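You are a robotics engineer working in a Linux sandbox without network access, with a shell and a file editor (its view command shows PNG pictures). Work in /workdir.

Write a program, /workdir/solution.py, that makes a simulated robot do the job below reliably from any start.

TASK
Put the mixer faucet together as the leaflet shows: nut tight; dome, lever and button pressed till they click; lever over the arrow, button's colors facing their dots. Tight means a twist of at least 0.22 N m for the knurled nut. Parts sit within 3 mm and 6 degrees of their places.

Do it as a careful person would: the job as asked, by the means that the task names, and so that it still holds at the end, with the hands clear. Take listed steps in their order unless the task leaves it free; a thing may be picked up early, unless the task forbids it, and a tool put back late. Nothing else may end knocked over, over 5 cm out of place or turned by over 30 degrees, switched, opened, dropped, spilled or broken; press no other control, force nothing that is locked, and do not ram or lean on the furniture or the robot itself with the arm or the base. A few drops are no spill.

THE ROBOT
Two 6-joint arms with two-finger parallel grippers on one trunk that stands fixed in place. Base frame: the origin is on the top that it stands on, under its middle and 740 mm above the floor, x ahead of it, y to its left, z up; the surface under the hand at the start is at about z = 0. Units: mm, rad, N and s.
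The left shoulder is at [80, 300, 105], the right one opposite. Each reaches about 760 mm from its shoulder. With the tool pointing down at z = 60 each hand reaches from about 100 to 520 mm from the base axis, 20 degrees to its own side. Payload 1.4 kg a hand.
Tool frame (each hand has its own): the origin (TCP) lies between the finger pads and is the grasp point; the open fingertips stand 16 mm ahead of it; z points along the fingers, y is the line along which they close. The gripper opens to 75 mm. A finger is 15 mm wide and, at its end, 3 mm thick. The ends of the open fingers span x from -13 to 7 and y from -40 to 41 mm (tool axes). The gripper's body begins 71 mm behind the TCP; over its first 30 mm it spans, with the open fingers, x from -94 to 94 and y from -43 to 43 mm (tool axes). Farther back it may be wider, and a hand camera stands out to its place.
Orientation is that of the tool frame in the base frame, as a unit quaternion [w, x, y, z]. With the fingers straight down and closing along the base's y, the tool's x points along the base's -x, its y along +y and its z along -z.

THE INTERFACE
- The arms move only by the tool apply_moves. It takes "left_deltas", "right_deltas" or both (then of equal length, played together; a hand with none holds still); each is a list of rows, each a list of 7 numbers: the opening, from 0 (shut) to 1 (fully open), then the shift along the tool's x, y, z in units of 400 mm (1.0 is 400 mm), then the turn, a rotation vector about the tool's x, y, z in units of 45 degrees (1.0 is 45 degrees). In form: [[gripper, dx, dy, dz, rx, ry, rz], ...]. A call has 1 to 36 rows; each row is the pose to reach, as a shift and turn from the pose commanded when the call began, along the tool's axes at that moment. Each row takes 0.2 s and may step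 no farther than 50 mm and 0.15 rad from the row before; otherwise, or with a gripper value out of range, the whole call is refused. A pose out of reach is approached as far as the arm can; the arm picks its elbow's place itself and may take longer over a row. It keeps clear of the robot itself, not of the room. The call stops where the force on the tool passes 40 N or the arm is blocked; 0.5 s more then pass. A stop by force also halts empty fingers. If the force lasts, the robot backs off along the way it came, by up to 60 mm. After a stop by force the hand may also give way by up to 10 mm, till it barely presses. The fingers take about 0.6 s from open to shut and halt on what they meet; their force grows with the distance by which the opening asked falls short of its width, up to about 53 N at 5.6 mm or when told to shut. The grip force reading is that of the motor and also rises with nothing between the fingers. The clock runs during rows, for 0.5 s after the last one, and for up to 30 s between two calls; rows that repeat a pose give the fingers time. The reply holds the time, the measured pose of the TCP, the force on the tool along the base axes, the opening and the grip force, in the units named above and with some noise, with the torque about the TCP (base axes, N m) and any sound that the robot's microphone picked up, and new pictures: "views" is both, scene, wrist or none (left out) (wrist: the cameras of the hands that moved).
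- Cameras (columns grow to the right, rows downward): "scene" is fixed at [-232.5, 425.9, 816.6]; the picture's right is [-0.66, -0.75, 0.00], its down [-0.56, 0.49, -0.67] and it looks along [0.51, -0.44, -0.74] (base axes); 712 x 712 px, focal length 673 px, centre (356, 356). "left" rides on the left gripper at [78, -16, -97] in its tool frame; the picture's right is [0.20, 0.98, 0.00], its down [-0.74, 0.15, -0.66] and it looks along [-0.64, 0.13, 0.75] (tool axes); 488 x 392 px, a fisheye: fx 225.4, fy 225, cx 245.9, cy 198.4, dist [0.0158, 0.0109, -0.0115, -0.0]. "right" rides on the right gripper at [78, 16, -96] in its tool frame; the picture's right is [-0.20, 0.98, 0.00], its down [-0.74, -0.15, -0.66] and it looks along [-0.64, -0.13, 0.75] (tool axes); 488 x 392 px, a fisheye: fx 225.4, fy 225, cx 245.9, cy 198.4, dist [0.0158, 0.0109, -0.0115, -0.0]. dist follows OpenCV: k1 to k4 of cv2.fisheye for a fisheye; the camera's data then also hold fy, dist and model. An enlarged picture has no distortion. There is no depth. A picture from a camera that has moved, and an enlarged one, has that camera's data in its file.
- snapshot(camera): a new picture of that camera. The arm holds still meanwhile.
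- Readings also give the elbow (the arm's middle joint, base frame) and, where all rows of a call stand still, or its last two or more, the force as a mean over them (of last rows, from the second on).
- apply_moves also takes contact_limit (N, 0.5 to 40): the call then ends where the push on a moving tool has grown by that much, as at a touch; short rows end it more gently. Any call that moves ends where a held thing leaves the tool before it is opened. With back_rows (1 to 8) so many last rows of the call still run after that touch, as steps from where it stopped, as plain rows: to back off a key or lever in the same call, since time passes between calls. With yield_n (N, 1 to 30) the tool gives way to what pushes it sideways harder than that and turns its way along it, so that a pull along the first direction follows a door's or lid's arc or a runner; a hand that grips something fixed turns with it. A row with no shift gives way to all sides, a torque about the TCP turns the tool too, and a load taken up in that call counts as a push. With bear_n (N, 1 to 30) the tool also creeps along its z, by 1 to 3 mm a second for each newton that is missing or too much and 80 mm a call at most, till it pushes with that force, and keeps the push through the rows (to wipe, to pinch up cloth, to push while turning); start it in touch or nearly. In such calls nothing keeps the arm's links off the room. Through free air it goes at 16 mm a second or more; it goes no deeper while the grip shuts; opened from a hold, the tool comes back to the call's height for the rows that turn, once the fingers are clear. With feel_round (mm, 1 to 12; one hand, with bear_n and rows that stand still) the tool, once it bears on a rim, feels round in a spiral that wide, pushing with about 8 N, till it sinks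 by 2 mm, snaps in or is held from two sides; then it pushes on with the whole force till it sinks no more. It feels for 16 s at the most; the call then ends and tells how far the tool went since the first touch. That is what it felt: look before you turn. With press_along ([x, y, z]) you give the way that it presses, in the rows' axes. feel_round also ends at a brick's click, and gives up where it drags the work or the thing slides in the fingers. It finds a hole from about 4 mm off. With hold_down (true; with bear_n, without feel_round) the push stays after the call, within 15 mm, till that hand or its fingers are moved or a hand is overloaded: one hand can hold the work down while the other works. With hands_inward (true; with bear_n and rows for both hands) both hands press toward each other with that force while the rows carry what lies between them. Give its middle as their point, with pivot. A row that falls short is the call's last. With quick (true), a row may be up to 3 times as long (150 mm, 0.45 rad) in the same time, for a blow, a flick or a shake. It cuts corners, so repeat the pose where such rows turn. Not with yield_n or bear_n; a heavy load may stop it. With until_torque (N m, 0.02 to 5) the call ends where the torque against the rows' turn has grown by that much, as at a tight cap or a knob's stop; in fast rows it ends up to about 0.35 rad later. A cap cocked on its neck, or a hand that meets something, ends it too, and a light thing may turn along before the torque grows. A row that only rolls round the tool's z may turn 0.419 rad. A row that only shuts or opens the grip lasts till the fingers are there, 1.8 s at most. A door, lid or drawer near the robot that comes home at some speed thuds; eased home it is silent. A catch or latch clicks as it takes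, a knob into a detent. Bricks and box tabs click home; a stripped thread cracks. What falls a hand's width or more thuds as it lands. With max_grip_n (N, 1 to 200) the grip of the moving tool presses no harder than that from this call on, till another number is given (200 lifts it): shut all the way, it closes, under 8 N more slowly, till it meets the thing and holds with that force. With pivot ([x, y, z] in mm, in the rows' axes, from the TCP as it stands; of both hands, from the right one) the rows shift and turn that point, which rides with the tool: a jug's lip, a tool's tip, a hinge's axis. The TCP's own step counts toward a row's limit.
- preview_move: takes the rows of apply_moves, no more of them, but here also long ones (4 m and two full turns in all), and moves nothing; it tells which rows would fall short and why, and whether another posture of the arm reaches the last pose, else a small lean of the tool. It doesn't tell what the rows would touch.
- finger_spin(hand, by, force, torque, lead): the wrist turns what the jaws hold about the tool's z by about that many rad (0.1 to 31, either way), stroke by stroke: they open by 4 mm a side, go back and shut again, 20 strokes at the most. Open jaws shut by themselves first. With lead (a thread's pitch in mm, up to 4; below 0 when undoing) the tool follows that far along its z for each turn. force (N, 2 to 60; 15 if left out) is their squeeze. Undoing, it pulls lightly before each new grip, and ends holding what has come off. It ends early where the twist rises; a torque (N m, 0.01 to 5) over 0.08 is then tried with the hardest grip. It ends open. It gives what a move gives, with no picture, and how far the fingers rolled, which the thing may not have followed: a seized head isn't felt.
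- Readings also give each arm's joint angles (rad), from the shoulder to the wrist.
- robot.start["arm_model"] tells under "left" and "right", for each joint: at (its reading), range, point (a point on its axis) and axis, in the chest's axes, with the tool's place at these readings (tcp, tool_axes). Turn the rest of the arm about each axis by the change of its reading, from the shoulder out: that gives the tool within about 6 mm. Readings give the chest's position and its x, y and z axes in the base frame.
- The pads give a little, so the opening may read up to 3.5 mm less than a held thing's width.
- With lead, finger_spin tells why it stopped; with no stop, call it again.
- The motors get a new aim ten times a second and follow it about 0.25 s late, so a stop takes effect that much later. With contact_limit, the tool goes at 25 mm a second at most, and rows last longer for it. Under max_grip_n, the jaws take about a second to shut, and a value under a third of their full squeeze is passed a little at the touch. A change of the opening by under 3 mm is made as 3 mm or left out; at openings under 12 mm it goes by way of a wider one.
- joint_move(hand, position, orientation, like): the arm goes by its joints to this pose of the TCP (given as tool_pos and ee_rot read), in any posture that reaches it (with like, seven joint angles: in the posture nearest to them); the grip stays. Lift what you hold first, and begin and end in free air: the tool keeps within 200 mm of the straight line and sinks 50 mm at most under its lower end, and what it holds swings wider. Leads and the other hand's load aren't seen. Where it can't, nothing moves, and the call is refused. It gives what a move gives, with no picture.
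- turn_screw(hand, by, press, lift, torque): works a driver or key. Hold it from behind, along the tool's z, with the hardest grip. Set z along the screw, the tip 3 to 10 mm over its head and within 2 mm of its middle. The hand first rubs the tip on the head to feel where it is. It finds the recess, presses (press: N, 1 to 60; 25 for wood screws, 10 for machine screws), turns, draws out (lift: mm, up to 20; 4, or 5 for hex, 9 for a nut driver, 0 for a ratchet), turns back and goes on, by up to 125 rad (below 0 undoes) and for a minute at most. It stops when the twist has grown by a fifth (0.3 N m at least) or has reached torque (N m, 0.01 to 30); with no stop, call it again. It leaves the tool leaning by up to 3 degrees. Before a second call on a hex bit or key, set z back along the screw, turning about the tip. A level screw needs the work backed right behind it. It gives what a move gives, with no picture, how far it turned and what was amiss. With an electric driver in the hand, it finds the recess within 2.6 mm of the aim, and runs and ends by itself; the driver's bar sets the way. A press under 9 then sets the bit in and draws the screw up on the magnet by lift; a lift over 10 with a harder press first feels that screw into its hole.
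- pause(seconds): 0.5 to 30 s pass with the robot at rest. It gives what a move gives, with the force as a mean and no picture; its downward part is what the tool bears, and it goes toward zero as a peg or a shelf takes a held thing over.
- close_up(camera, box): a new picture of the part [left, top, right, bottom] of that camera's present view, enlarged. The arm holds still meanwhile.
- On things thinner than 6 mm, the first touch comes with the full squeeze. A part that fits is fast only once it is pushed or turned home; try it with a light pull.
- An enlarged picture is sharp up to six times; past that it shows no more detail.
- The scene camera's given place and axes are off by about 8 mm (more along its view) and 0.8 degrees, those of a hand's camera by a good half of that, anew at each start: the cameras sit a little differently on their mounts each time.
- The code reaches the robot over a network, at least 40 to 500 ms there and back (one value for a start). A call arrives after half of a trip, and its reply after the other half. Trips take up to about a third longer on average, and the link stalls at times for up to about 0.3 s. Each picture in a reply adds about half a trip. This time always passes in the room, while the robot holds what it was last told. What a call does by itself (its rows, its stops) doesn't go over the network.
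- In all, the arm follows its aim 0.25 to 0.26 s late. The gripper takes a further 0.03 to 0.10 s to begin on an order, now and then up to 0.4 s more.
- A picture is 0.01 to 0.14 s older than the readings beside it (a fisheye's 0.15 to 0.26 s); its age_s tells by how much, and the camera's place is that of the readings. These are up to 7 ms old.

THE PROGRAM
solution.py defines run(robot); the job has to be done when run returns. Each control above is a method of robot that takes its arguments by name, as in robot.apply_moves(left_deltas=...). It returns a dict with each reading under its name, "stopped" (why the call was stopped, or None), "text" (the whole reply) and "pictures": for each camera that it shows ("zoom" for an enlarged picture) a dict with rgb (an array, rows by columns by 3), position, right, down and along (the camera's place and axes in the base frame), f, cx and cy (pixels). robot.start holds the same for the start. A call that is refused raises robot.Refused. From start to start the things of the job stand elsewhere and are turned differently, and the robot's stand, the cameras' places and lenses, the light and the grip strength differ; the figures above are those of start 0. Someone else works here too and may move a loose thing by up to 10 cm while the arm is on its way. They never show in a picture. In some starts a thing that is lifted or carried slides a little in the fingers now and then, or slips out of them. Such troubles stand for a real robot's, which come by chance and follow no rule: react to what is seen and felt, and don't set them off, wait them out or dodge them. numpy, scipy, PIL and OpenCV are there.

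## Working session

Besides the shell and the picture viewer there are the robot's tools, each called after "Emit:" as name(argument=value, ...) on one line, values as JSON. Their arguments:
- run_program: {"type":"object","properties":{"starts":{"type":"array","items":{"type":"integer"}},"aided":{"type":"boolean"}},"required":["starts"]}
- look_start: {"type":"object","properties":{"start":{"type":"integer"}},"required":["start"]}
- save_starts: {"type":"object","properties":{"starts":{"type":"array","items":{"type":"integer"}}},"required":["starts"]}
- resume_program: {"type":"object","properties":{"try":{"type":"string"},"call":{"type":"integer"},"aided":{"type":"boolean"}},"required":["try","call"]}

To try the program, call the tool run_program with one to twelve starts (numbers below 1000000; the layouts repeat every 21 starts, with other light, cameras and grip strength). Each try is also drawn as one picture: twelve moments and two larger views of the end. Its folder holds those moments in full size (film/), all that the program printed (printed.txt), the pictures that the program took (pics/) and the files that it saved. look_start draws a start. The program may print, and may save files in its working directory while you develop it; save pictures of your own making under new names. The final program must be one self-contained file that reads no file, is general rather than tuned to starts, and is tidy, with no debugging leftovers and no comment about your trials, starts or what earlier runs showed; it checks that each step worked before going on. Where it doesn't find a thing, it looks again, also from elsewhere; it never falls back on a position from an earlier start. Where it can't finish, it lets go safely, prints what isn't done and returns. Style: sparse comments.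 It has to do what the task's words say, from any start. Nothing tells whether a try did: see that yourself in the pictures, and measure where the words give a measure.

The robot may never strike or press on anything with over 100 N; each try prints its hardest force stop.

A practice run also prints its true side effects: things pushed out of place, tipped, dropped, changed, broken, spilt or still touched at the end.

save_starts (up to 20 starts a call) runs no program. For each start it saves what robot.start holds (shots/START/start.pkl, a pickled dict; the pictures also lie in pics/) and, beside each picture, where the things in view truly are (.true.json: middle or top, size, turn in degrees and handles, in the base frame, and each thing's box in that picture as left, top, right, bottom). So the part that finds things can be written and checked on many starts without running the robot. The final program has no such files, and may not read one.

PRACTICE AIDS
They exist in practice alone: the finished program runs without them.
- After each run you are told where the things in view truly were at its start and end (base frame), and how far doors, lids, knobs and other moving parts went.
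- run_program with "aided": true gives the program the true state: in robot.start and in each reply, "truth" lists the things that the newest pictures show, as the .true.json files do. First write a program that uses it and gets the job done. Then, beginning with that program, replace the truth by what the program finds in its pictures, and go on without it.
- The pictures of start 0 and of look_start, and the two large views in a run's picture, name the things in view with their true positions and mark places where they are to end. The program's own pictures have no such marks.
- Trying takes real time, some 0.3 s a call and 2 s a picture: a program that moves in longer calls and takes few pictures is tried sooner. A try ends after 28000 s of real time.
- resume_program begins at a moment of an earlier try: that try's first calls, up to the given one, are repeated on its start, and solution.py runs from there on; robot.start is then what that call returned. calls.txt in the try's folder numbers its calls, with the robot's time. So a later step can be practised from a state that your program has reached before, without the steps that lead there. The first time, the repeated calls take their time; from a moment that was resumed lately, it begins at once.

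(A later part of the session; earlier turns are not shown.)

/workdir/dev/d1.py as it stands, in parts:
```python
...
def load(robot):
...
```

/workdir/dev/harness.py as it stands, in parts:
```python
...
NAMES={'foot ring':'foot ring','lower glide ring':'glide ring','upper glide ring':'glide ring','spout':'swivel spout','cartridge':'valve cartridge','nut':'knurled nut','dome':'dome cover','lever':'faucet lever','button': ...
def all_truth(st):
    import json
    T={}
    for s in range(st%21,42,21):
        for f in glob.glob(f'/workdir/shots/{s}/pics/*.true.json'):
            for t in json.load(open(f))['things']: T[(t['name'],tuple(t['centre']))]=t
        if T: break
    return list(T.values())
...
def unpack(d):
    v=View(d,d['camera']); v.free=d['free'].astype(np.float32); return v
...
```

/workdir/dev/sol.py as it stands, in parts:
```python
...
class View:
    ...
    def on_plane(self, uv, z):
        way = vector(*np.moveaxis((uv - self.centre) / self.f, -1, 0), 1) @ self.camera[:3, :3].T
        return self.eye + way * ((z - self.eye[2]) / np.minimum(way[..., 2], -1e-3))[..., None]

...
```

```bash
cd /workdir; cat dev/harness.py dev/full.py dev/d1.py dev/ed.py; cat tr.sh brief.sh; ls runs/049_start87 | head -30; ls runs/049_start87/pics | tail -50; tail -60 runs/049_start87/log.txt | cut -c1-220
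```

```text
"""dev only: checkpoints, truth, pictures"""
import pickle, glob, os, time, sys, io, resource
import sol
from sol import *
np.set_printoptions(precision=2,suppress=True,linewidth=190)
ST=int(os.getcwd().split('start')[-1].split('_')[0]) if 'start' in os.getcwd() else -1
class Proxy:
    def __init__(s,robot): s.r=robot; s.start=robot.start; s.Refused=robot.Refused; s.n=0; s.t=robot.start['time_s']; s.t0=time.time(); s.truth=robot.start.get('truth'); s.pics=0; s.nt=0; s.wait=0
    def __getattr__(s,k):
        f=getattr(s.r,k)
        def g(**kw):
            t=time.time(); r=f(**kw); s.wait+=time.time()-t; s.n+=1; s.t=r.get('time_s',s.t); s.last=r; s.nt=s.n if 'time_s' in r else s.nt
            if r.get('pictures'): s.pics+=1
            if r.get('truth'): s.truth=r['truth']
            if k in ('apply_moves','finger_spin','pause'):
                ex=[l for l in r['text'].split('\n') if not l.startswith(('time_s','left_','right_','chest','stops so far')) and 'joints allow' not in l]
                if ex: print('   [%d]'%s.n,' | '.join(ex)[:300])
            return r
        return g
class P(pickle.Pickler):
    def persistent_id(s,o):
        if isinstance(o,Proxy): return 'robot'
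        if isinstance(o,Shape):
            for k,v in vars(sol).items():
                if v is o: return k
            for i,v in enumerate(TRAYS):
                if v is o: return 'TRAYS%d'%i
def unp(path,robot):
    class U(pickle.Unpickler):
        def persistent_load(s,k): return robot if k=='robot' else TRAYS[int(k[5:])] if k.startswith('TRAYS') else getattr(sol,k)
    return U(open(path,'rb')).load()
def save(job,label=''):
    r=job.robot; print(f'== CKPT call {r.nt} t={r.t} real={time.time()-r.t0:.0f} wait={r.wait:.0f} pics={r.pics} rss={resource.getrusage(0).ru_maxrss>>10} {label}')
    P(open(f'ck_{r.t:.1f}.pkl','wb')).dump((r.n,job))
def restore(robot):
    if robot.t==0: return None
    f=sorted(glob.glob(f'/workdir/runs/*_start{ST}/ck_{robot.t:.1f}.pkl'))[-1]; robot.n,job=unp(f,robot); print('restored',f)
    for p,q in zip(job.parts,kit()):
        for k,v in vars(q).items():
            if k!='pose' and (k not in STATE or not hasattr(p,k)): setattr(p,k,v)
    if not hasattr(job,'sounds'):
        job.sounds=[]
        for a in job.arms: a.sounds=job.sounds
    for p in job.done:
        if p.shape is SPOUT: p.grip_x,p.width,p.opening,p.grips=OUTLET,25,40,{88:0,94:.6}
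    return job
STATE=()
NAMES={'foot ring':'foot ring','lower glide ring':'glide ring','upper glide ring':'glide ring','spout':'swivel spout','cartridge':'valve cartridge','nut':'knurled nut','dome':'dome cover','lever':'faucet lever','button':'hot and cold button'}
def all_truth(st):
    import json
    T={}
    for s in range(st%21,42,21):
        for f in glob.glob(f'/workdir/shots/{s}/pics/*.true.json'):
            for t in json.load(open(f))['things']: T[(t['name'],tuple(t['centre']))]=t
        if T: break
    return list(T.values())
def seed(cell,truth):
    b=np.array([t for t in truth if t['name']=='faucet block'][0]['centre'])*[1,1,0]; used=[]
    for p in cell.parts:
        c=[t for t in truth if t['name']==NAMES[p.name] and t not in used]
        if not c: print('no truth',p.name); continue
        t=c[0]; used.append(t); R=turn(0,0,rad(t['yaw']+90))@turn(0,-rad(t['tilt']),0)
        if p.shape is SPOUT and t['tilt']==80: R=pose(Rotation.from_matrix([[0,.16,.99],[-.96,-.26,.04],[.26,-.95,.16]]).as_matrix(),0)
        p.pose=shift(*(t['centre']-b))@R@shift(*-p.shape.middle)
    cell.trays=[Thing('tray',TRAYS[int(t['size'][2]<50)],shift(*(t['centre']-b)[:2],0)@turn(0,0,rad(t['yaw']+90))) for t in truth if t['name']=='parts tray' and t['size'][0]>200]
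    cell.ground=FLOOR
def pp(T): return f"{T[:3,3]} yaw {np.degrees(heading(T)):.1f} tilt {np.degrees(tilt(T)):.1f}"
def draw(v,items,z=2):
    im=cv2.resize(v.rgb,None,fx=z,fy=z,interpolation=cv2.INTER_CUBIC)
    for shape,T in items:
        for u in v.pixel(at(T,shape.edges(at(inv(T),v.eye))[0])):
            if abs(u).max()<3000: cv2.circle(im,tuple(np.round((u+.5)*z-.5).astype(int).tolist()),2,(0,255,0),-1)
    return im
def pack(v): return dict(rgb=v.rgb,f=v.f,cx=v.centre[0]+.5,cy=v.centre[1]+.5,camera=v.camera,free=v.free>0)
def unpack(d):
    v=View(d,d['camera']); v.free=d['free'].astype(np.float32); return v
class Fake:
    def __init__(s,st): s.start=pickle.load(open(f'/workdir/shots/{st}/start.pkl','rb'))
def offline(st):
    st%=21
    job=Job(Fake(st)); T=all_truth(st); seed(job.cell,T); b=[t for t in T if t['name']=='faucet block'][0]['centre']
    for a in job.arms: a.stand=shift(-b[0],-b[1],0); a.motors=a.aim=a.parking()
    return job
def note(label,part,view,T,score):
    n=len(glob.glob('v_*.jpg')); print(f'  {label} #{n} {part.name}: {pp(T)} score {score:.2f}')
    cv2.imwrite(f'v_{n:03}_{label}.jpg',draw(view,[(part.shape,T)])[...,::-1]); pickle.dump((label,part.name,pack(view),T,score),open(f'v_{n:03}.pkl','wb'))
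sol.note=note; sol.pp=pp
if ST>=0: sys.stdout=open('log.txt','w',buffering=1)
STATE=('last_seen','loose','opening','failed_grasps','leeway')
View.__getstate__=lambda s:{k:({} if k=='edge_maps' else v) for k,v in vars(s).items()}
def note_trays(job):
    c=Cell(job.arms)
    try: seed(c,all_truth(ST))
    except Exception: pass
    for t in job.cell.trays: print('  tray',pp(t.pose),[pp(u.pose) for u in c.trays if u.shape is t.shape][:1])
    pickle.dump([(pack(v),None) for v in job.views],open('tiles.pkl','wb'))
def checkpoint(job,label):
    if label=='found':
        c=Cell(job.arms)
        try:
            seed(c,all_truth(ST))
            for p in job.parts:
                q=min([q for q in c.parts if q.shape is p.shape and q.pose is not None],key=lambda q:norm(q.middle()-p.middle()))
                print(f'  err {p.name:17}',p.middle()-q.middle(),'yaw',np.degrees(wrap(heading(p.pose)-heading(q.pose))).round()*p.keyed,'tilt',np.degrees(tilt(p.pose)).round(),np.degrees(tilt(q.pose)).round())
        except Exception as e: print('no truth',e)
    if label.startswith('done') and job.robot.truth: print('  truth',[(t['name'][-8:],t['centre'],t['yaw'],t['tilt']) for t in job.robot.truth if t['name'] in (NAMES[job.done[-1].name],'faucet block')])
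    save(job,label)
sol.note_trays=note_trays; sol.checkpoint=checkpoint
class Dry:
    Refused=KeyError
    def preview_move(s,**k): return {'text':''}
def ck(run,t):
    return unp(f'/workdir/runs/{run}/ck_{t}.pkl',Dry())[1]
from harness import *
def run(robot):
    robot=Proxy(robot); job=restore(robot)
    if not job: sol.run(robot); print('END',robot.t,time.time()-robot.t0); return
    job.block=job.cell.block; job.views=getattr(job,'views',[])
    try:
        for p in job.parts:
            if p.pose is None and p.last_seen is None: job.find(p)
        for p in job.parts[len(job.done):]:
            job.mount(p); job.done.append(p); checkpoint(job,'done '+p.name)
            if p.shape is SPOUT: p.grip_x,p.width,p.opening,p.grips=OUTLET,25,40,{88:0,94:.6}
        for p in job.parts:
            if p.shape in (SPOUT,LEVER): job.mount(p)
        print('The faucet is assembled.')
    except (Trouble,Missing) as e: print('Stopped',e)
    job.retire()
"""drop test"""
from harness import *
import traceback
ORDER={26:[7,4,8,2,5,6,0,1,7,4,8,5],31:[4,8,7,5,6,2,0,4,8,7,3,6],35:[8,2,5,7,4,6,0,8,2,5,7,4],40:[2,7,4,8,6,5,1,0,2,7,4,8],29:[5,6,0,7,8,4,2,5,6,7,8,4]}
def load(robot):
    for f in sorted(glob.glob(f'/workdir/runs/03[69]_start{ST}/ck_*.pkl'),key=lambda f:float(f.split('ck_')[1][:-4])):
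        n,job=unp(f,robot)
        if all(p.pose is not None for p in job.parts): break
    for p,q in zip(job.parts,kit()):
        for k,v in vars(q).items():
            if k!='pose': setattr(p,k,v)
    for a in job.arms: a.read(robot.start); a.slacken()
    job.block=job.cell.block
    for a in job.arms: job.move(a,a.parking())
    return job
def recover(job,part):
    """as mount, till the part is in a hand on its way to the faucet"""
    for k in range(10):
        try:
            for a in job.arms: job.withdraw(a)
            if part.pose is None: job.find(part); print('FOUND',part.name,pp(part.pose),[(t['centre'],t['yaw'],t['tilt']) for t in job.robot.truth or [] if t['name']==NAMES[part.name]])
            if part.fallen or any(a.load for a in job.arms): t=time.time(); job.move_part(part); continue
            if not part.keyed and job.drag(part): continue
            plan=job.cell.plan(part,*job.targets(part))
            if not plan: print('NO PLAN'); part.lose(); continue
            arm,grasp,goal=plan
            job.take(arm,part,grasp); job.withdraw(arm); return arm,k
        except Trouble as e: print('TROUBLE',part.name,e)
    return None,k
def run(robot):
    robot=Proxy(robot); job=load(robot); dice=np.random.default_rng(ST); t0=time.time(); dead=set()
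    for i in ORDER[ST]:
        if time.time()-t0>1500: break
        if i in dead: continue
        part=job.parts[i]; t=time.time()
        try:
            arm,k=recover(job,part)
            if not arm: print('RESULT',part.name,'cannot take'); dead.add(i); continue
            arm.trace(arm.tool@turn(0,dice.normal()*.15,0))
            print('DROP',part.name,pp(arm.carried)); arm.unload().lose(); arm.grip(arm.width+6); arm.grip(0); t=time.time()
            arm,k=recover(job,part)
            print('RESULT',part.name,'ok' if arm else 'FAILED',k,round(time.time()-t))
            if arm: job.put_aside(arm)
            else: dead.add(i); job.retire()
        except Missing as e: print('RESULT',part.name,'MISSING',round(time.time()-t)); dead.add(i)
        except Exception: traceback.print_exc(file=sys.stdout); job.retire()
def sub(f,a,b,n=1):
    f='/workdir/'+f; s=open(f).read(); assert a in s,(f,a); open(f,'w').write(s.replace(a,b) if n==0 else s.replace(a,b,n))
def cut(f,a,b,new):
    f='/workdir/'+f; s=open(f).read(); i=s.index(a); j=s.index(b,i+1) if b else len(s); open(f,'w').write(s[:i]+new+s[j:])
#!/bin/bash
for d in runs/$1_*; do echo "## $d"; grep -v "^ \|^== \|^[a-z ]* \(left\|right\) [0-9]\|calibrated to" $d/log.txt | cut -c1-110; grep "^   \[" $d/log.txt | grep -v "heard: snap\|torque against" | cut -c1-130 | head -${2:-8}; done
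#!/bin/bash
# brief.sh run [from] : log without the detail lines
grep -v "^    slide\|^    wiggle\|^  push\|^   slip\|^   moved\|^  pre \|^  grasp\|^  settle\|^  hand\|^  trim\|^  find\|^  tray\|^  err\|^  stroke\|^  truth" /workdir/runs/$1/log.txt | cut -c1-${2:-140}
calls.txt
ck_100.9.pkl
ck_1034.8.pkl
ck_1064.6.pkl
ck_1122.8.pkl
ck_1154.9.pkl
ck_1203.1.pkl
ck_316.0.pkl
ck_349.3.pkl
ck_379.7.pkl
ck_408.3.pkl
ck_441.1.pkl
ck_488.9.pkl
ck_585.9.pkl
ck_619.2.pkl
ck_646.2.pkl
ck_723.9.pkl
ck_749.9.pkl
ck_814.3.pkl
film
film.png
log.txt
pics
printed.txt
solution.py
tiles.pkl
v_000.pkl
v_000_find.jpg
v_001.pkl
v_001_find.jpg
808_zoom.json
808_zoom.png
811_zoom.json
811_zoom.png
813_zoom.json
813_zoom.png
816_zoom.json
816_zoom.png
820_zoom.json
820_zoom.png
821_zoom.json
821_zoom.png
823_zoom.json
823_zoom.png
824_zoom.json
824_zoom.png
826_zoom.json
826_zoom.png
827_zoom.json
827_zoom.png
829_zoom.json
829_zoom.png
831_zoom.json
831_zoom.png
834_zoom.json
834_zoom.png
837_zoom.json
837_zoom.png
840_zoom.json
840_zoom.png
843_zoom.json
843_zoom.png
845_zoom.json
845_zoom.png
847_zoom.json
847_zoom.png
851_zoom.json
851_zoom.png
853_zoom.json
853_zoom.png
854_zoom.json
854_zoom.png
856_zoom.json
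856_zoom.png
857_zoom.json
857_zoom.png
859_zoom.json
859_zoom.png
860_zoom.json
860_zoom.png
button: the fingers missed the button
   weigh 0.82 [0.82] [ 1.38 -0.7   1.61] [-0.37 -0.6  -0.17]
  find #81 button: [ -86.19 -327.87    2.43] yaw 133.3 tilt 0.6 score 0.85
button right 9.8 spare 15 h 10.0 [ -20. -210.    4.] yaw -140.0 tilt 0.0 lean 15.0
  pre #82 button: [ -87.02 -328.69    3.34] yaw 133.2 tilt 1.0 score 0.89
  pre #83 button: [ -86.75 -329.02    2.42] yaw 132.3 tilt 0.4 score 0.91
  pre #84 button: [ -86.28 -328.52    2.29] yaw 134.0 tilt 0.5 score 0.91
  grasp miss [-0.49 -0.8   2.  ] width 0.0 [ 0.1 -0.4  0.8]
button: the fingers missed the button
   weigh 0.81 [0.78] [ 1.13 -1.37  2.08] [-0.91  0.1   0.19]
  find #85 button: [ -86.42 -327.52    2.16] yaw 133.8 tilt 0.7 score 0.85
   weigh 0.61 [0.59] [ 0.04 -1.69  0.27] [-19.33  -1.37  -9.03]
  find #86 button: [ -86.67 -331.05    9.81] yaw 176.1 tilt 86.9 score 0.68
button right 10.8 spare 15 h 12.0 [-35. 180.   4.] yaw 120.0 tilt 0.0 lean 43.0
  pre #87 button: [ -85.79 -328.08    1.36] yaw 133.0 tilt 1.3 score 0.88
  pre #88 button: [ -86.04 -328.59    1.04] yaw 133.6 tilt 0.2 score 0.92
  pre #89 button: [ -85.7  -328.      1.14] yaw 133.7 tilt 0.2 score 0.88
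  grasp miss [0.28 0.2  1.03] width 13.0 [-0.5 -0.2  3.1]
   weigh 0.88 [0.82] [ 3.91  7.42 -0.54] [  19.28   11.89 -108.22]
  hand #90 button: [-33.91 179.78  73.69] yaw 115.6 tilt 0.9 score 0.88
   moved in hand [ 0.66 -0.63 -0.07] [-0.11 -0.75 -4.4 ]
button right 5.8 spare 15 h 11.0 [  0.    0.  167.5] yaw 0.0 tilt 0.0 lean 29.0
  pre #91 button: [-34.16 178.09   4.75] yaw 123.7 tilt 0.7 score 0.90
  pre #92 button: [-33.83 177.62   4.54] yaw 124.5 tilt 0.8 score 0.92
  pre #93 button: [-34.83 179.55   3.44] yaw 125.2 tilt 0.2 score 0.90
  grasp miss [ 0.23 -0.09  0.37] width 13.3 [-0.8 -0.1  1.3]
   [686] stopped in row 29 (right hand): the held thing left the tool; the commanded pose is now the measured one
button: the button slipped out
   weigh 0.26 [0.35, 0.6] [ 0.36 -6.22 -4.84] [  -2.23  -28.16 -160.08]
  seat #94 button: [ -3.06   4.49 167.93] yaw 52.0 tilt 19.4 score 0.60
   weigh 0.35 [0.37, 0.33] [-0.21  0.11  0.12] [1.65 1.79 0.68]
  seat #95 button: [ -0.03  -0.15 165.01] yaw 151.0 tilt 0.7 score 0.35
   weigh 0.29 [0.32, 0.33] [-5.71  0.68  0.05] [ 5.98 32.29 22.45]
  seat #96 button: [ -0.35   1.29 167.06] yaw 132.4 tilt 1.7 score 0.29
  tray [-21.35 260.82  -0.72] yaw -3.0 tilt 0.0 ['[-19. 259.   0.] yaw -4.0 tilt 0.0']
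  tray [   5.   -282.77    0.13] yaw 0.6 tilt 0.1 ['[   5. -285.    0.] yaw 0.0 tilt 0.0']
   weigh 0.27 [0.31, 0.55] [-0.31 -3.74 -3.13] [ -8.26   5.23 -66.61]
  seat #97 button: [ -2.83  -2.74 168.  ] yaw -104.6 tilt 9.9 score 0.55
   weigh 0.44 [0.43, 0.48] [ 2.43 -3.04  3.33] [-36.44  -8.63  36.51]
  seat #98 button: [  0.25  -0.54 165.11] yaw 129.2 tilt 0.2 score 0.44
   weigh 0.43 [0.44, 0.4] [ 0.67 -0.22 -0.25] [-1.5  -3.67  7.69]
  seat #99 button: [ -0.84  -0.48 164.29] yaw 91.9 tilt 3.7 score 0.43
  tray [-20.49 259.75  -1.57] yaw -3.4 tilt 0.1 ['[-19. 259.   0.] yaw -4.0 tilt 0.0']
  tray [   7.23 -281.32    1.83] yaw 0.3 tilt 0.1 ['[   5. -285.    0.] yaw 0.0 tilt 0.0']
   weigh 0.51 [0.35, 0.5] [ 0.41 -2.4   3.88] [ -0.64 -18.56  44.09]
  seat #100 button: [ -0.12   0.08 164.18] yaw -16.4 tilt 1.0 score 0.51
   weigh 0.47 [0.47, 0.48] [-0.28  2.21  0.76] [  9.04 -30.02 174.18]
  seat #101 button: [ -0.26  -0.42 164.93] yaw -108.7 tilt 1.2 score 0.47
   weigh 0.41 [0.35, 0.5] [ 1.69 -0.47  0.08] [ -3.67 -19.21  -2.38]
  seat #102 button: [ -1.96  -0.91 165.01] yaw -150.7 tilt 19.7 score 0.50
  tray [-20.48 260.38  -0.31] yaw -3.4 tilt 0.0 ['[-19. 259.   0.] yaw -4.0 tilt 0.0']
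  tray [   6.55 -283.87   -0.18] yaw 0.1 tilt 0.1 ['[   5. -285.    0.] yaw 0.0 tilt 0.0']
   weigh 0.46 [0.47, 0.52] [ 3.81 -6.51  7.39] [ -9.01 -21.43 -97.47]
  seat #103 button: [  0.24   0.78 165.84] yaw 156.6 tilt 2.6 score 0.46
   weigh 0.44 [0.45, 0.43] [ 0.05  0.05 -0.31] [ 0.15 -2.81 -0.81]
  seat #104 button: [ -0.04   0.31 165.48] yaw 144.2 tilt 1.1 score 0.44
   weigh 0.38 [0.44, 0.37] [ 0.66 -0.34 -0.98] [ -4.29 -10.98  -6.73]
  seat #105 button: [ -0.06   0.53 163.74] yaw 135.5 tilt 12.1 score 0.44
Stopped: the button is not found. Not mounted: button
END 1807.8 2316.7942559719086
```

```bash
cd /workdir; cat src/a_geometry.py
```

```text
"""Assembles the mixer faucet. Units: mm, rad, N. Poses are 4x4 matrices."""
import contextlib
import copy
import itertools
import re

import cv2
import numpy as np
from scipy.optimize import least_squares
from scipy.spatial.transform import Rotation

rad = np.radians
norm = np.linalg.norm
inv = np.linalg.inv
UP = np.array([0.0, 0.0, 1.0])


class Trouble(Exception):
    """A step did not work."""


class NoView(Trouble):
    """No camera can be brought to see a place."""


class Missing(Exception):
    """A part is nowhere to be found."""


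# ---------------------------------------------------------------- geometry

def pose(R, p):
    T = np.zeros(np.broadcast_shapes(np.shape(R)[:-2], np.shape(p)[:-1]) + (4, 4))
    T[..., :3, :3], T[..., :3, 3], T[..., 3, 3] = R, p, 1
    return T


def vector(*parts):
    return np.stack(np.broadcast_arrays(*parts), -1).astype(float)


def shift(x, y, z):
    return pose(np.eye(3), vector(x, y, z))


def turn(x, y, z):
    v = vector(x, y, z)
    return pose(Rotation.from_rotvec(v.reshape(-1, 3)).as_matrix().reshape(v.shape + (3,)), 0)


def twist(x):
    return shift(*x[3:6]) @ turn(*x[:3])


def at(T, P):
    """Points moved by a pose, or by each of a stack of poses."""
    origin = T[..., :3, 3]
    return np.asarray(P) @ T[..., :3, :3].swapaxes(-1, -2) + (origin[..., None, :] if np.ndim(P) > 1 else origin)


def rotvec(T):
    return Rotation.from_matrix(T[..., :3, :3].reshape(-1, 3, 3)).as_rotvec().reshape(T.shape[:-2] + (3,))


def unit(v):
    return np.asarray(v, float) / np.maximum(norm(v, axis=-1, keepdims=True), 1e-12)


def wrap(a):
    return (a + np.pi) % (2 * np.pi) - np.pi


def heading(T):
    return np.arctan2(T[..., 1, 0], T[..., 0, 0])


def tilt(T):
    return np.arccos(np.clip(T[..., 2, 2], -1, 1))


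def about(point, T):
    return shift(*point) @ T @ shift(*-np.asarray(point))


def level(T):
    return shift(T[0, 3], T[1, 3], 0) @ turn(0, 0, heading(T))


def raised(T, z):
    return shift(0, 0, z) @ T


def at_height(T, z):
    return raised(T, z - T[2, 3])


def between(A, B, step=30.0, angle=0.1):
    """Poses along the straight way from A to B, without A."""
    D = inv(A) @ B
    v = rotvec(D)
    n = int(max(norm(D[:3, 3]) / step, norm(v) / angle)) + 1
    return A @ twist(np.outer(np.r_[v, D[:3, 3]], np.arange(1, n + 1) / n))


def leaning(azimuth, lean):
    """Tool axes with level jaws, the fingers leaning from straight down toward the azimuth."""
    return turn(0, 0, azimuth) @ turn(0, np.pi - lean, 0)


def fingertips(azimuth, lean, ahead, height):
    """Leaning tool poses with the fingertips' lowest corner at this height and this far ahead of the z axis."""
    return turn(0, 0, azimuth) @ shift(ahead, 0, height) @ leaning(0, lean) @ shift(-6 * np.sign(lean), 0, -16)


def circle(r, z, centre=(0, 0), step=2.0):
    a = np.linspace(0, 2 * np.pi, max(20, int(2 * np.pi * r / step)), endpoint=False)
    return (np.c_[centre[0] + r * np.cos(a), centre[1] + r * np.sin(a), z + 0 * a],
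            np.c_[-np.sin(a), np.cos(a), 0 * a])


def segment(a, b, step=2.0):
    a, b = np.array(a, float), np.array(b, float)
    n = max(1, int(norm(b - a) / step))
    return a + (b - a) * ((np.arange(n) + 0.5) / n)[:, None], np.tile(unit(b - a), (n, 1))


def join(curves):
    curves = [(np.zeros((0, 3)), np.zeros((0, 3)))] + list(curves)
    return np.vstack([c[0] for c in curves]), np.vstack([c[1] for c in curves])


class Lathe:
    """A turned solid. The outline runs up the outside and down the inside; rims index its sharp corners."""

    def __init__(self, outline, rims=(), frame=np.eye(4), step=2.0):
        self.outline, self.rims, self.frame, self.step = np.array(outline, float), rims, frame, step
        self.inward = inv(frame)
        self.circles = [circle(r, z, step=step) for r, z in self.outline]
        self.low = self.outline[:, 1].min() - 10
        width, height = ((self.outline.max(0) - [0, self.low] + 10) * 5).astype(int)
        solid = np.zeros((height, width), np.uint8)
        cv2.fillPoly(solid, [np.round((self.outline - [0, self.low]) * 5).astype(np.int32)], 1)
        inner = np.maximum(cv2.distanceTransform(solid, cv2.DIST_L2, 5) - 1, 0)
        self.field = (cv2.distanceTransform(1 - solid, cv2.DIST_L2, 5) - inner) / 5

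    def distance(self, P):
        Q = at(self.inward, P)
        r, z = np.hypot(Q[..., 0], Q[..., 1]) * 5, (Q[..., 2] - self.low) * 5
        i, j = np.clip(z, 0, self.field.shape[0] - 1), np.minimum(r, self.field.shape[1] - 1)
        return self.field[(i + 0.5).astype(int), (j + 0.5).astype(int)] + np.hypot(z - i, r - j) / 5

    def edges(self, eye):
        e = at(self.inward, eye)
        sides = np.roll(self.outline, -1, 0) - self.outline
        curves = []
        for i, ((r, z), (dr, dz), (P, t)) in enumerate(zip(self.outline, sides, self.circles)):
            if r > 0 and self.rims:
                out = P[:, :2] @ e[:2] / r - r
                before, after = (side[1] * out > side[0] * (e[2] - z) for side in (sides[i - 1], sides[i]))
                convex = sides[i - 1, 0] * dz > sides[i - 1, 1] * dr
                keep = before | after if i in self.rims else (before != after) & convex
                curves.append((P[keep], t[keep]))
            c = (r + (e[2] - z) * dr / dz) / max(np.hypot(e[0], e[1]), 1e-6) if dz > 0.5 else 1
            if abs(c) < 1:
                for a in np.arctan2(e[1], e[0]) + np.arccos(c) * np.array([1, -1]):
                    u = np.array([np.cos(a), np.sin(a)])
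                    curves.append(segment([*(r * u), z], [*((r + dr) * u), z + dz], self.step))
        P, t = join(curves)
        return at(self.frame, P), t @ self.frame[:3, :3].T


class Box:
    def __init__(self, low, high, frame=np.eye(4), step=2.0):
        self.middle, self.half = np.add(high, low) / 2, np.subtract(high, low) / 2
        self.inward = inv(frame)
        corners = [np.where([i & 1, i & 2, i & 4], high, low) for i in range(8)]
        P, t = join(segment(corners[i], corners[i | b], step) for i in range(8) for b in (1, 2, 4) if not i & b)
        self.lines = at(frame, P), t @ frame[:3, :3].T

    def distance(self, P):
        d = abs(at(self.inward, P) - self.middle) - self.half
        return norm(np.maximum(d, 0), axis=-1) + np.minimum(d.max(-1), 0)

    def edges(self, eye):
        return self.lines


class Bar(Box):
    """A box with rounded edges."""

    def __init__(self, low, high, rounding):
        super().__init__(np.add(low, rounding), np.subtract(high, rounding))
        self.rounding = rounding

    def distance(self, P):
        return super().distance(P) - self.rounding

    def edges(self, eye):
        P, t = (np.tile(part, (2, 1)) for part in self.lines)
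        P = P + unit(np.cross(t, eye - P)) * np.repeat([1, -1], len(P) // 2)[:, None] * self.rounding
        outer = self.distance(P) > -0.01
        return P[outer], t[outer]


class Lines:
    """Edges with no solid behind them."""

    def __init__(self, *curves):
        self.lines = join(curves)

    def distance(self, P):
        return np.full(P.shape[:-1], 1e3)

    def edges(self, eye):
        return self.lines


def rod(r, a, b):
    """A round bar between two points (x, z)."""
    way = np.subtract(b, a)
    return Lathe([(r, 0), (r, norm(way)), (0, norm(way)), (0, 0)], [], shift(a[0], 0, a[1]) @ turn(0, np.arctan2(*way), 0))


class Shape:
    """A solid made of pieces."""

    def __init__(self, *pieces):
        self.pieces, self.sketches = pieces, {}
        points = np.vstack([p.edges(eye)[0] for p in pieces for eye in np.r_[np.eye(3), -np.eye(3)] * 400])
        self.skin = points[np.unique(points // 7, axis=0, return_index=True)[1]]
        self.middle, self.half = (points.max(0) + points.min(0)) / 2, np.ptp(points, axis=0) / 2
        points = self.middle + self.half * np.random.default_rng(0).uniform(-1, 1, (3000, 3))
        self.flesh = points[self.distance(points, 1) < -0.7][:32]

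    def distance(self, P, reach):
        """Signed distances; exact only within reach."""
        x, y, z = np.moveaxis(abs(P - self.middle) - self.half, -1, 0)
        d = np.maximum(np.maximum(x, y), z)
        near = d < reach
        if near.any():
            P = P[near]
            d[near] = np.min([piece.distance(P) for piece in self.pieces], axis=0)
        return d

    def gap(self, T, points, radii):
        """The least distance from each set of balls to the shape in pose T, up to 30 mm."""
        inward, radii = inv(T), np.broadcast_to(radii, points.shape[-2])
        probes = points[..., ::6, :]
        near = ((abs(at(inward, probes) - self.middle) - self.half).max(-1) < 130).any(-1)
        gaps = np.full(near.shape, 30.0)
        if near.any():
            inward = np.broadcast_to(inward, near.shape + (4, 4))[near]
            gaps[near] = (self.distance(at(inward, points[near]), radii + 30) - radii).min(-1).clip(None, 30)
        return gaps

    def hides(self, P, eye):
        rays = P[:, None] + unit(eye - P)[:, None] * np.cumsum(np.linspace(0.4, 8, 48))[:, None]
        return self.distance(rays, 1).min(1) < -0.25

    def edges(self, eye):
        P, t = join(piece.edges(eye) for piece in self.pieces)
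        seen = ~self.hides(P, eye)
        return P[seen], t[seen]

    def sketch(self, eyes, count):
        """For each eye, a few edge points and their directions."""
        ways = unit(eyes - self.middle)
        cells = np.round(np.arctan2(ways[:, 1], ways[:, 0]) / rad(15)) % 24 + 24 * np.round(np.arccos(ways[:, 2]) / rad(12))
        cells, index = np.unique(cells, return_inverse=True)
        for cell in set(cells) - set(self.sketches):
            way = (turn(0, 0, rad(15) * (cell % 24)) @ turn(0, rad(12) * (cell // 24), 0))[:3, 2]
            edges = np.array(self.edges(self.middle + 250 * way), np.float32)
            self.sketches[cell] = edges[:, (np.arange(96) * 0.618034 % 1 * edges.shape[1]).astype(int)]
        return np.stack([self.sketches[cell][:, :count] for cell in cells], 1)[:, index]
```

```bash
cd /workdir/dev; cat > w30.py <<'E'
from harness import *
import sys
t=pickle.load(open(f'/workdir/runs/{sys.argv[1]}/tiles.pkl','rb'))
ims=[]
for d,_ in t:
    im=d['rgb'].copy(); im[~d['free']]=im[~d['free']]*0.6+np.array([0,60,0]); print(im.shape, d['camera'][:3,3])
    ims.append(cv2.resize(im,(640,640)))
while len(ims)<9: ims.append(0*ims[0])
cv2.imwrite('/tmp/m.jpg',np.vstack([np.hstack(ims[i:i+3]) for i in (0,3,6)])[...,::-1])
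E
python3 w30.py 049_start87; cat ../runs/049_start87/printed.txt | tail; grep -n "^68[3-9]\|^690" ../runs/049_start87/calls.txt; ls ../runs/049_start87/film ../runs/049_start87/*.json ../runs/049_start87/*.txt
```

```text
(488, 488, 3) [  60.   -236.22  278.72]
(488, 488, 3) [-318.36 -371.    284.39]
(488, 488, 3) [-60.38 -65.25 354.53]
(488, 488, 3) [-108.9  -178.3   299.65]
(488, 488, 3) [-123.11  166.77  279.85]
(488, 488, 3) [-104.73  137.02  286.92]
(488, 488, 3) [-195.18   79.    318.35]
(488, 488, 3) [-183.11  235.36  348.59]
(488, 488, 3) [-109.8   427.74  291.  ]
683:683 1369.0 s apply_moves
684:684 1370.2 s apply_moves
685:685 1372.9 s apply_moves
686:686 1379.7 s apply_moves
687:687 1381.0 s apply_moves
688:688 1385.1 s apply_moves
689:689 1390.2 s apply_moves
690:690 1390.4 s close_up
../runs/049_start87/calls.txt
../runs/049_start87/log.txt
../runs/049_start87/printed.txt

../runs/049_start87/film:
00_0s.png
01_42s.png
02_120s.png
03_178s.png
04_292s.png
05_412s.png
06_632s.png
07_874s.png
08_1078s.png
09_1261s.png
10_1564s.png
11_1808s.pngls: cannot access '../runs/049_start87/*.json': No such file or directory
```

View /tmp/m.jpg

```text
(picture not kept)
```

```bash
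cd /workdir/dev; cat > w31.py <<'E'
from harness import *
t=pickle.load(open(f'/workdir/runs/049_start87/tiles.pkl','rb'))
for i,uv in ((5,(1839-1280,1150-640)),(8,(1878-1280,1663-1280))):
    v=unpack(t[i][0]); print(v.on_plane(np.array(uv)*488/640,10))
v=unpack(t[5][0]); print('leaflet corner',v.on_plane(np.array([1683-1280,1147-640])*488/640,0))
for st in range(21):
    T=all_truth(st)
    if not T: continue
    b=np.array([t for t in T if t['name']=='faucet block'][0]['centre'])*[1,1,0]
    print(st,b,[(t['name'],np.array(t['centre'])-b,t['size'],t['yaw'],t['tilt']) for t in T if t['name'] not in NAMES.values() and t['name'] not in('faucet block','parts tray')])
E
python3 w31.py
```

```text
[231.49 399.29  10.  ]
[238.08 401.89  10.  ]
leaflet corner [150.54 264.09   0.  ]
0 [315. -13.   0.] [('leaflet', array([257., -10., 133.]), [420.0, 193.0, 265.0], -80.0, 0)]
1 [ 315. -113.    0.] [('leaflet', array([257., -82., 133.]), [420.0, 193.0, 265.0], -85.0, 0)]
2 [ 315. -163.    0.] []
3 [ 315. -113.    0.] [('leaflet', array([245.,  52., 133.]), [420.0, 193.0, 265.0], -89.0, 0)]
4 [315.  87.   0.] [('leaflet', array([227.,  63., 133.]), [420.0, 193.0, 265.0], -90.0, 0)]
5 [315. -13.   0.] [('leaflet', array([241., -76., 133.]), [420.0, 193.0, 265.0], -79.0, 0)]
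6 [ 315. -113.    0.] [('leaflet', array([244.,  65., 133.]), [420.0, 193.0, 265.0], -91.0, 0)]
7 [ 315. -113.    0.] []
8 [315.  87.   0.] [('leaflet', array([238., -47., 133.]), [420.0, 193.0, 265.0], -93.0, 0)]
9 [ 315. -113.    0.] []
10 [ 315. -113.    0.] [('leaflet', array([246., -66., 133.]), [420.0, 193.0, 265.0], -93.0, 0)]
11 [ 315. -163.    0.] [('leaflet', array([248., 108., 133.]), [420.0, 193.0, 265.0], -95.0, 0)]
12 [ 315. -113.    0.] [('leaflet', array([256.,  -5., 133.]), [420.0, 193.0, 265.0], -92.0, 0)]
13 [ 315. -113.    0.] [('leaflet', array([255.,  15., 133.]), [420.0, 193.0, 265.0], -86.0, 0)]
14 [315.  87.   0.] [('leaflet', array([258.,  32., 133.]), [420.0, 193.0, 265.0], -86.0, 0)]
15 [ 315. -113.    0.] [('leaflet', array([257.,  -7., 133.]), [420.0, 193.0, 265.0], -91.0, 0)]
16 [265. -63.   0.] [('leaflet', array([235.,  82., 133.]), [420.0, 193.0, 265.0], -98.0, 0)]
17 [ 315. -113.    0.] [('leaflet', array([245., -46., 133.]), [420.0, 193.0, 265.0], -88.0, 0)]
18 [ 315. -113.    0.] [('leaflet', array([245.,  69., 133.]), [420.0, 193.0, 265.0], -98.0, 0)]
19 [ 315. -113.    0.] [('leaflet', array([221., 122., 133.]), [420.0, 193.0, 265.0], -88.0, 0)]
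```

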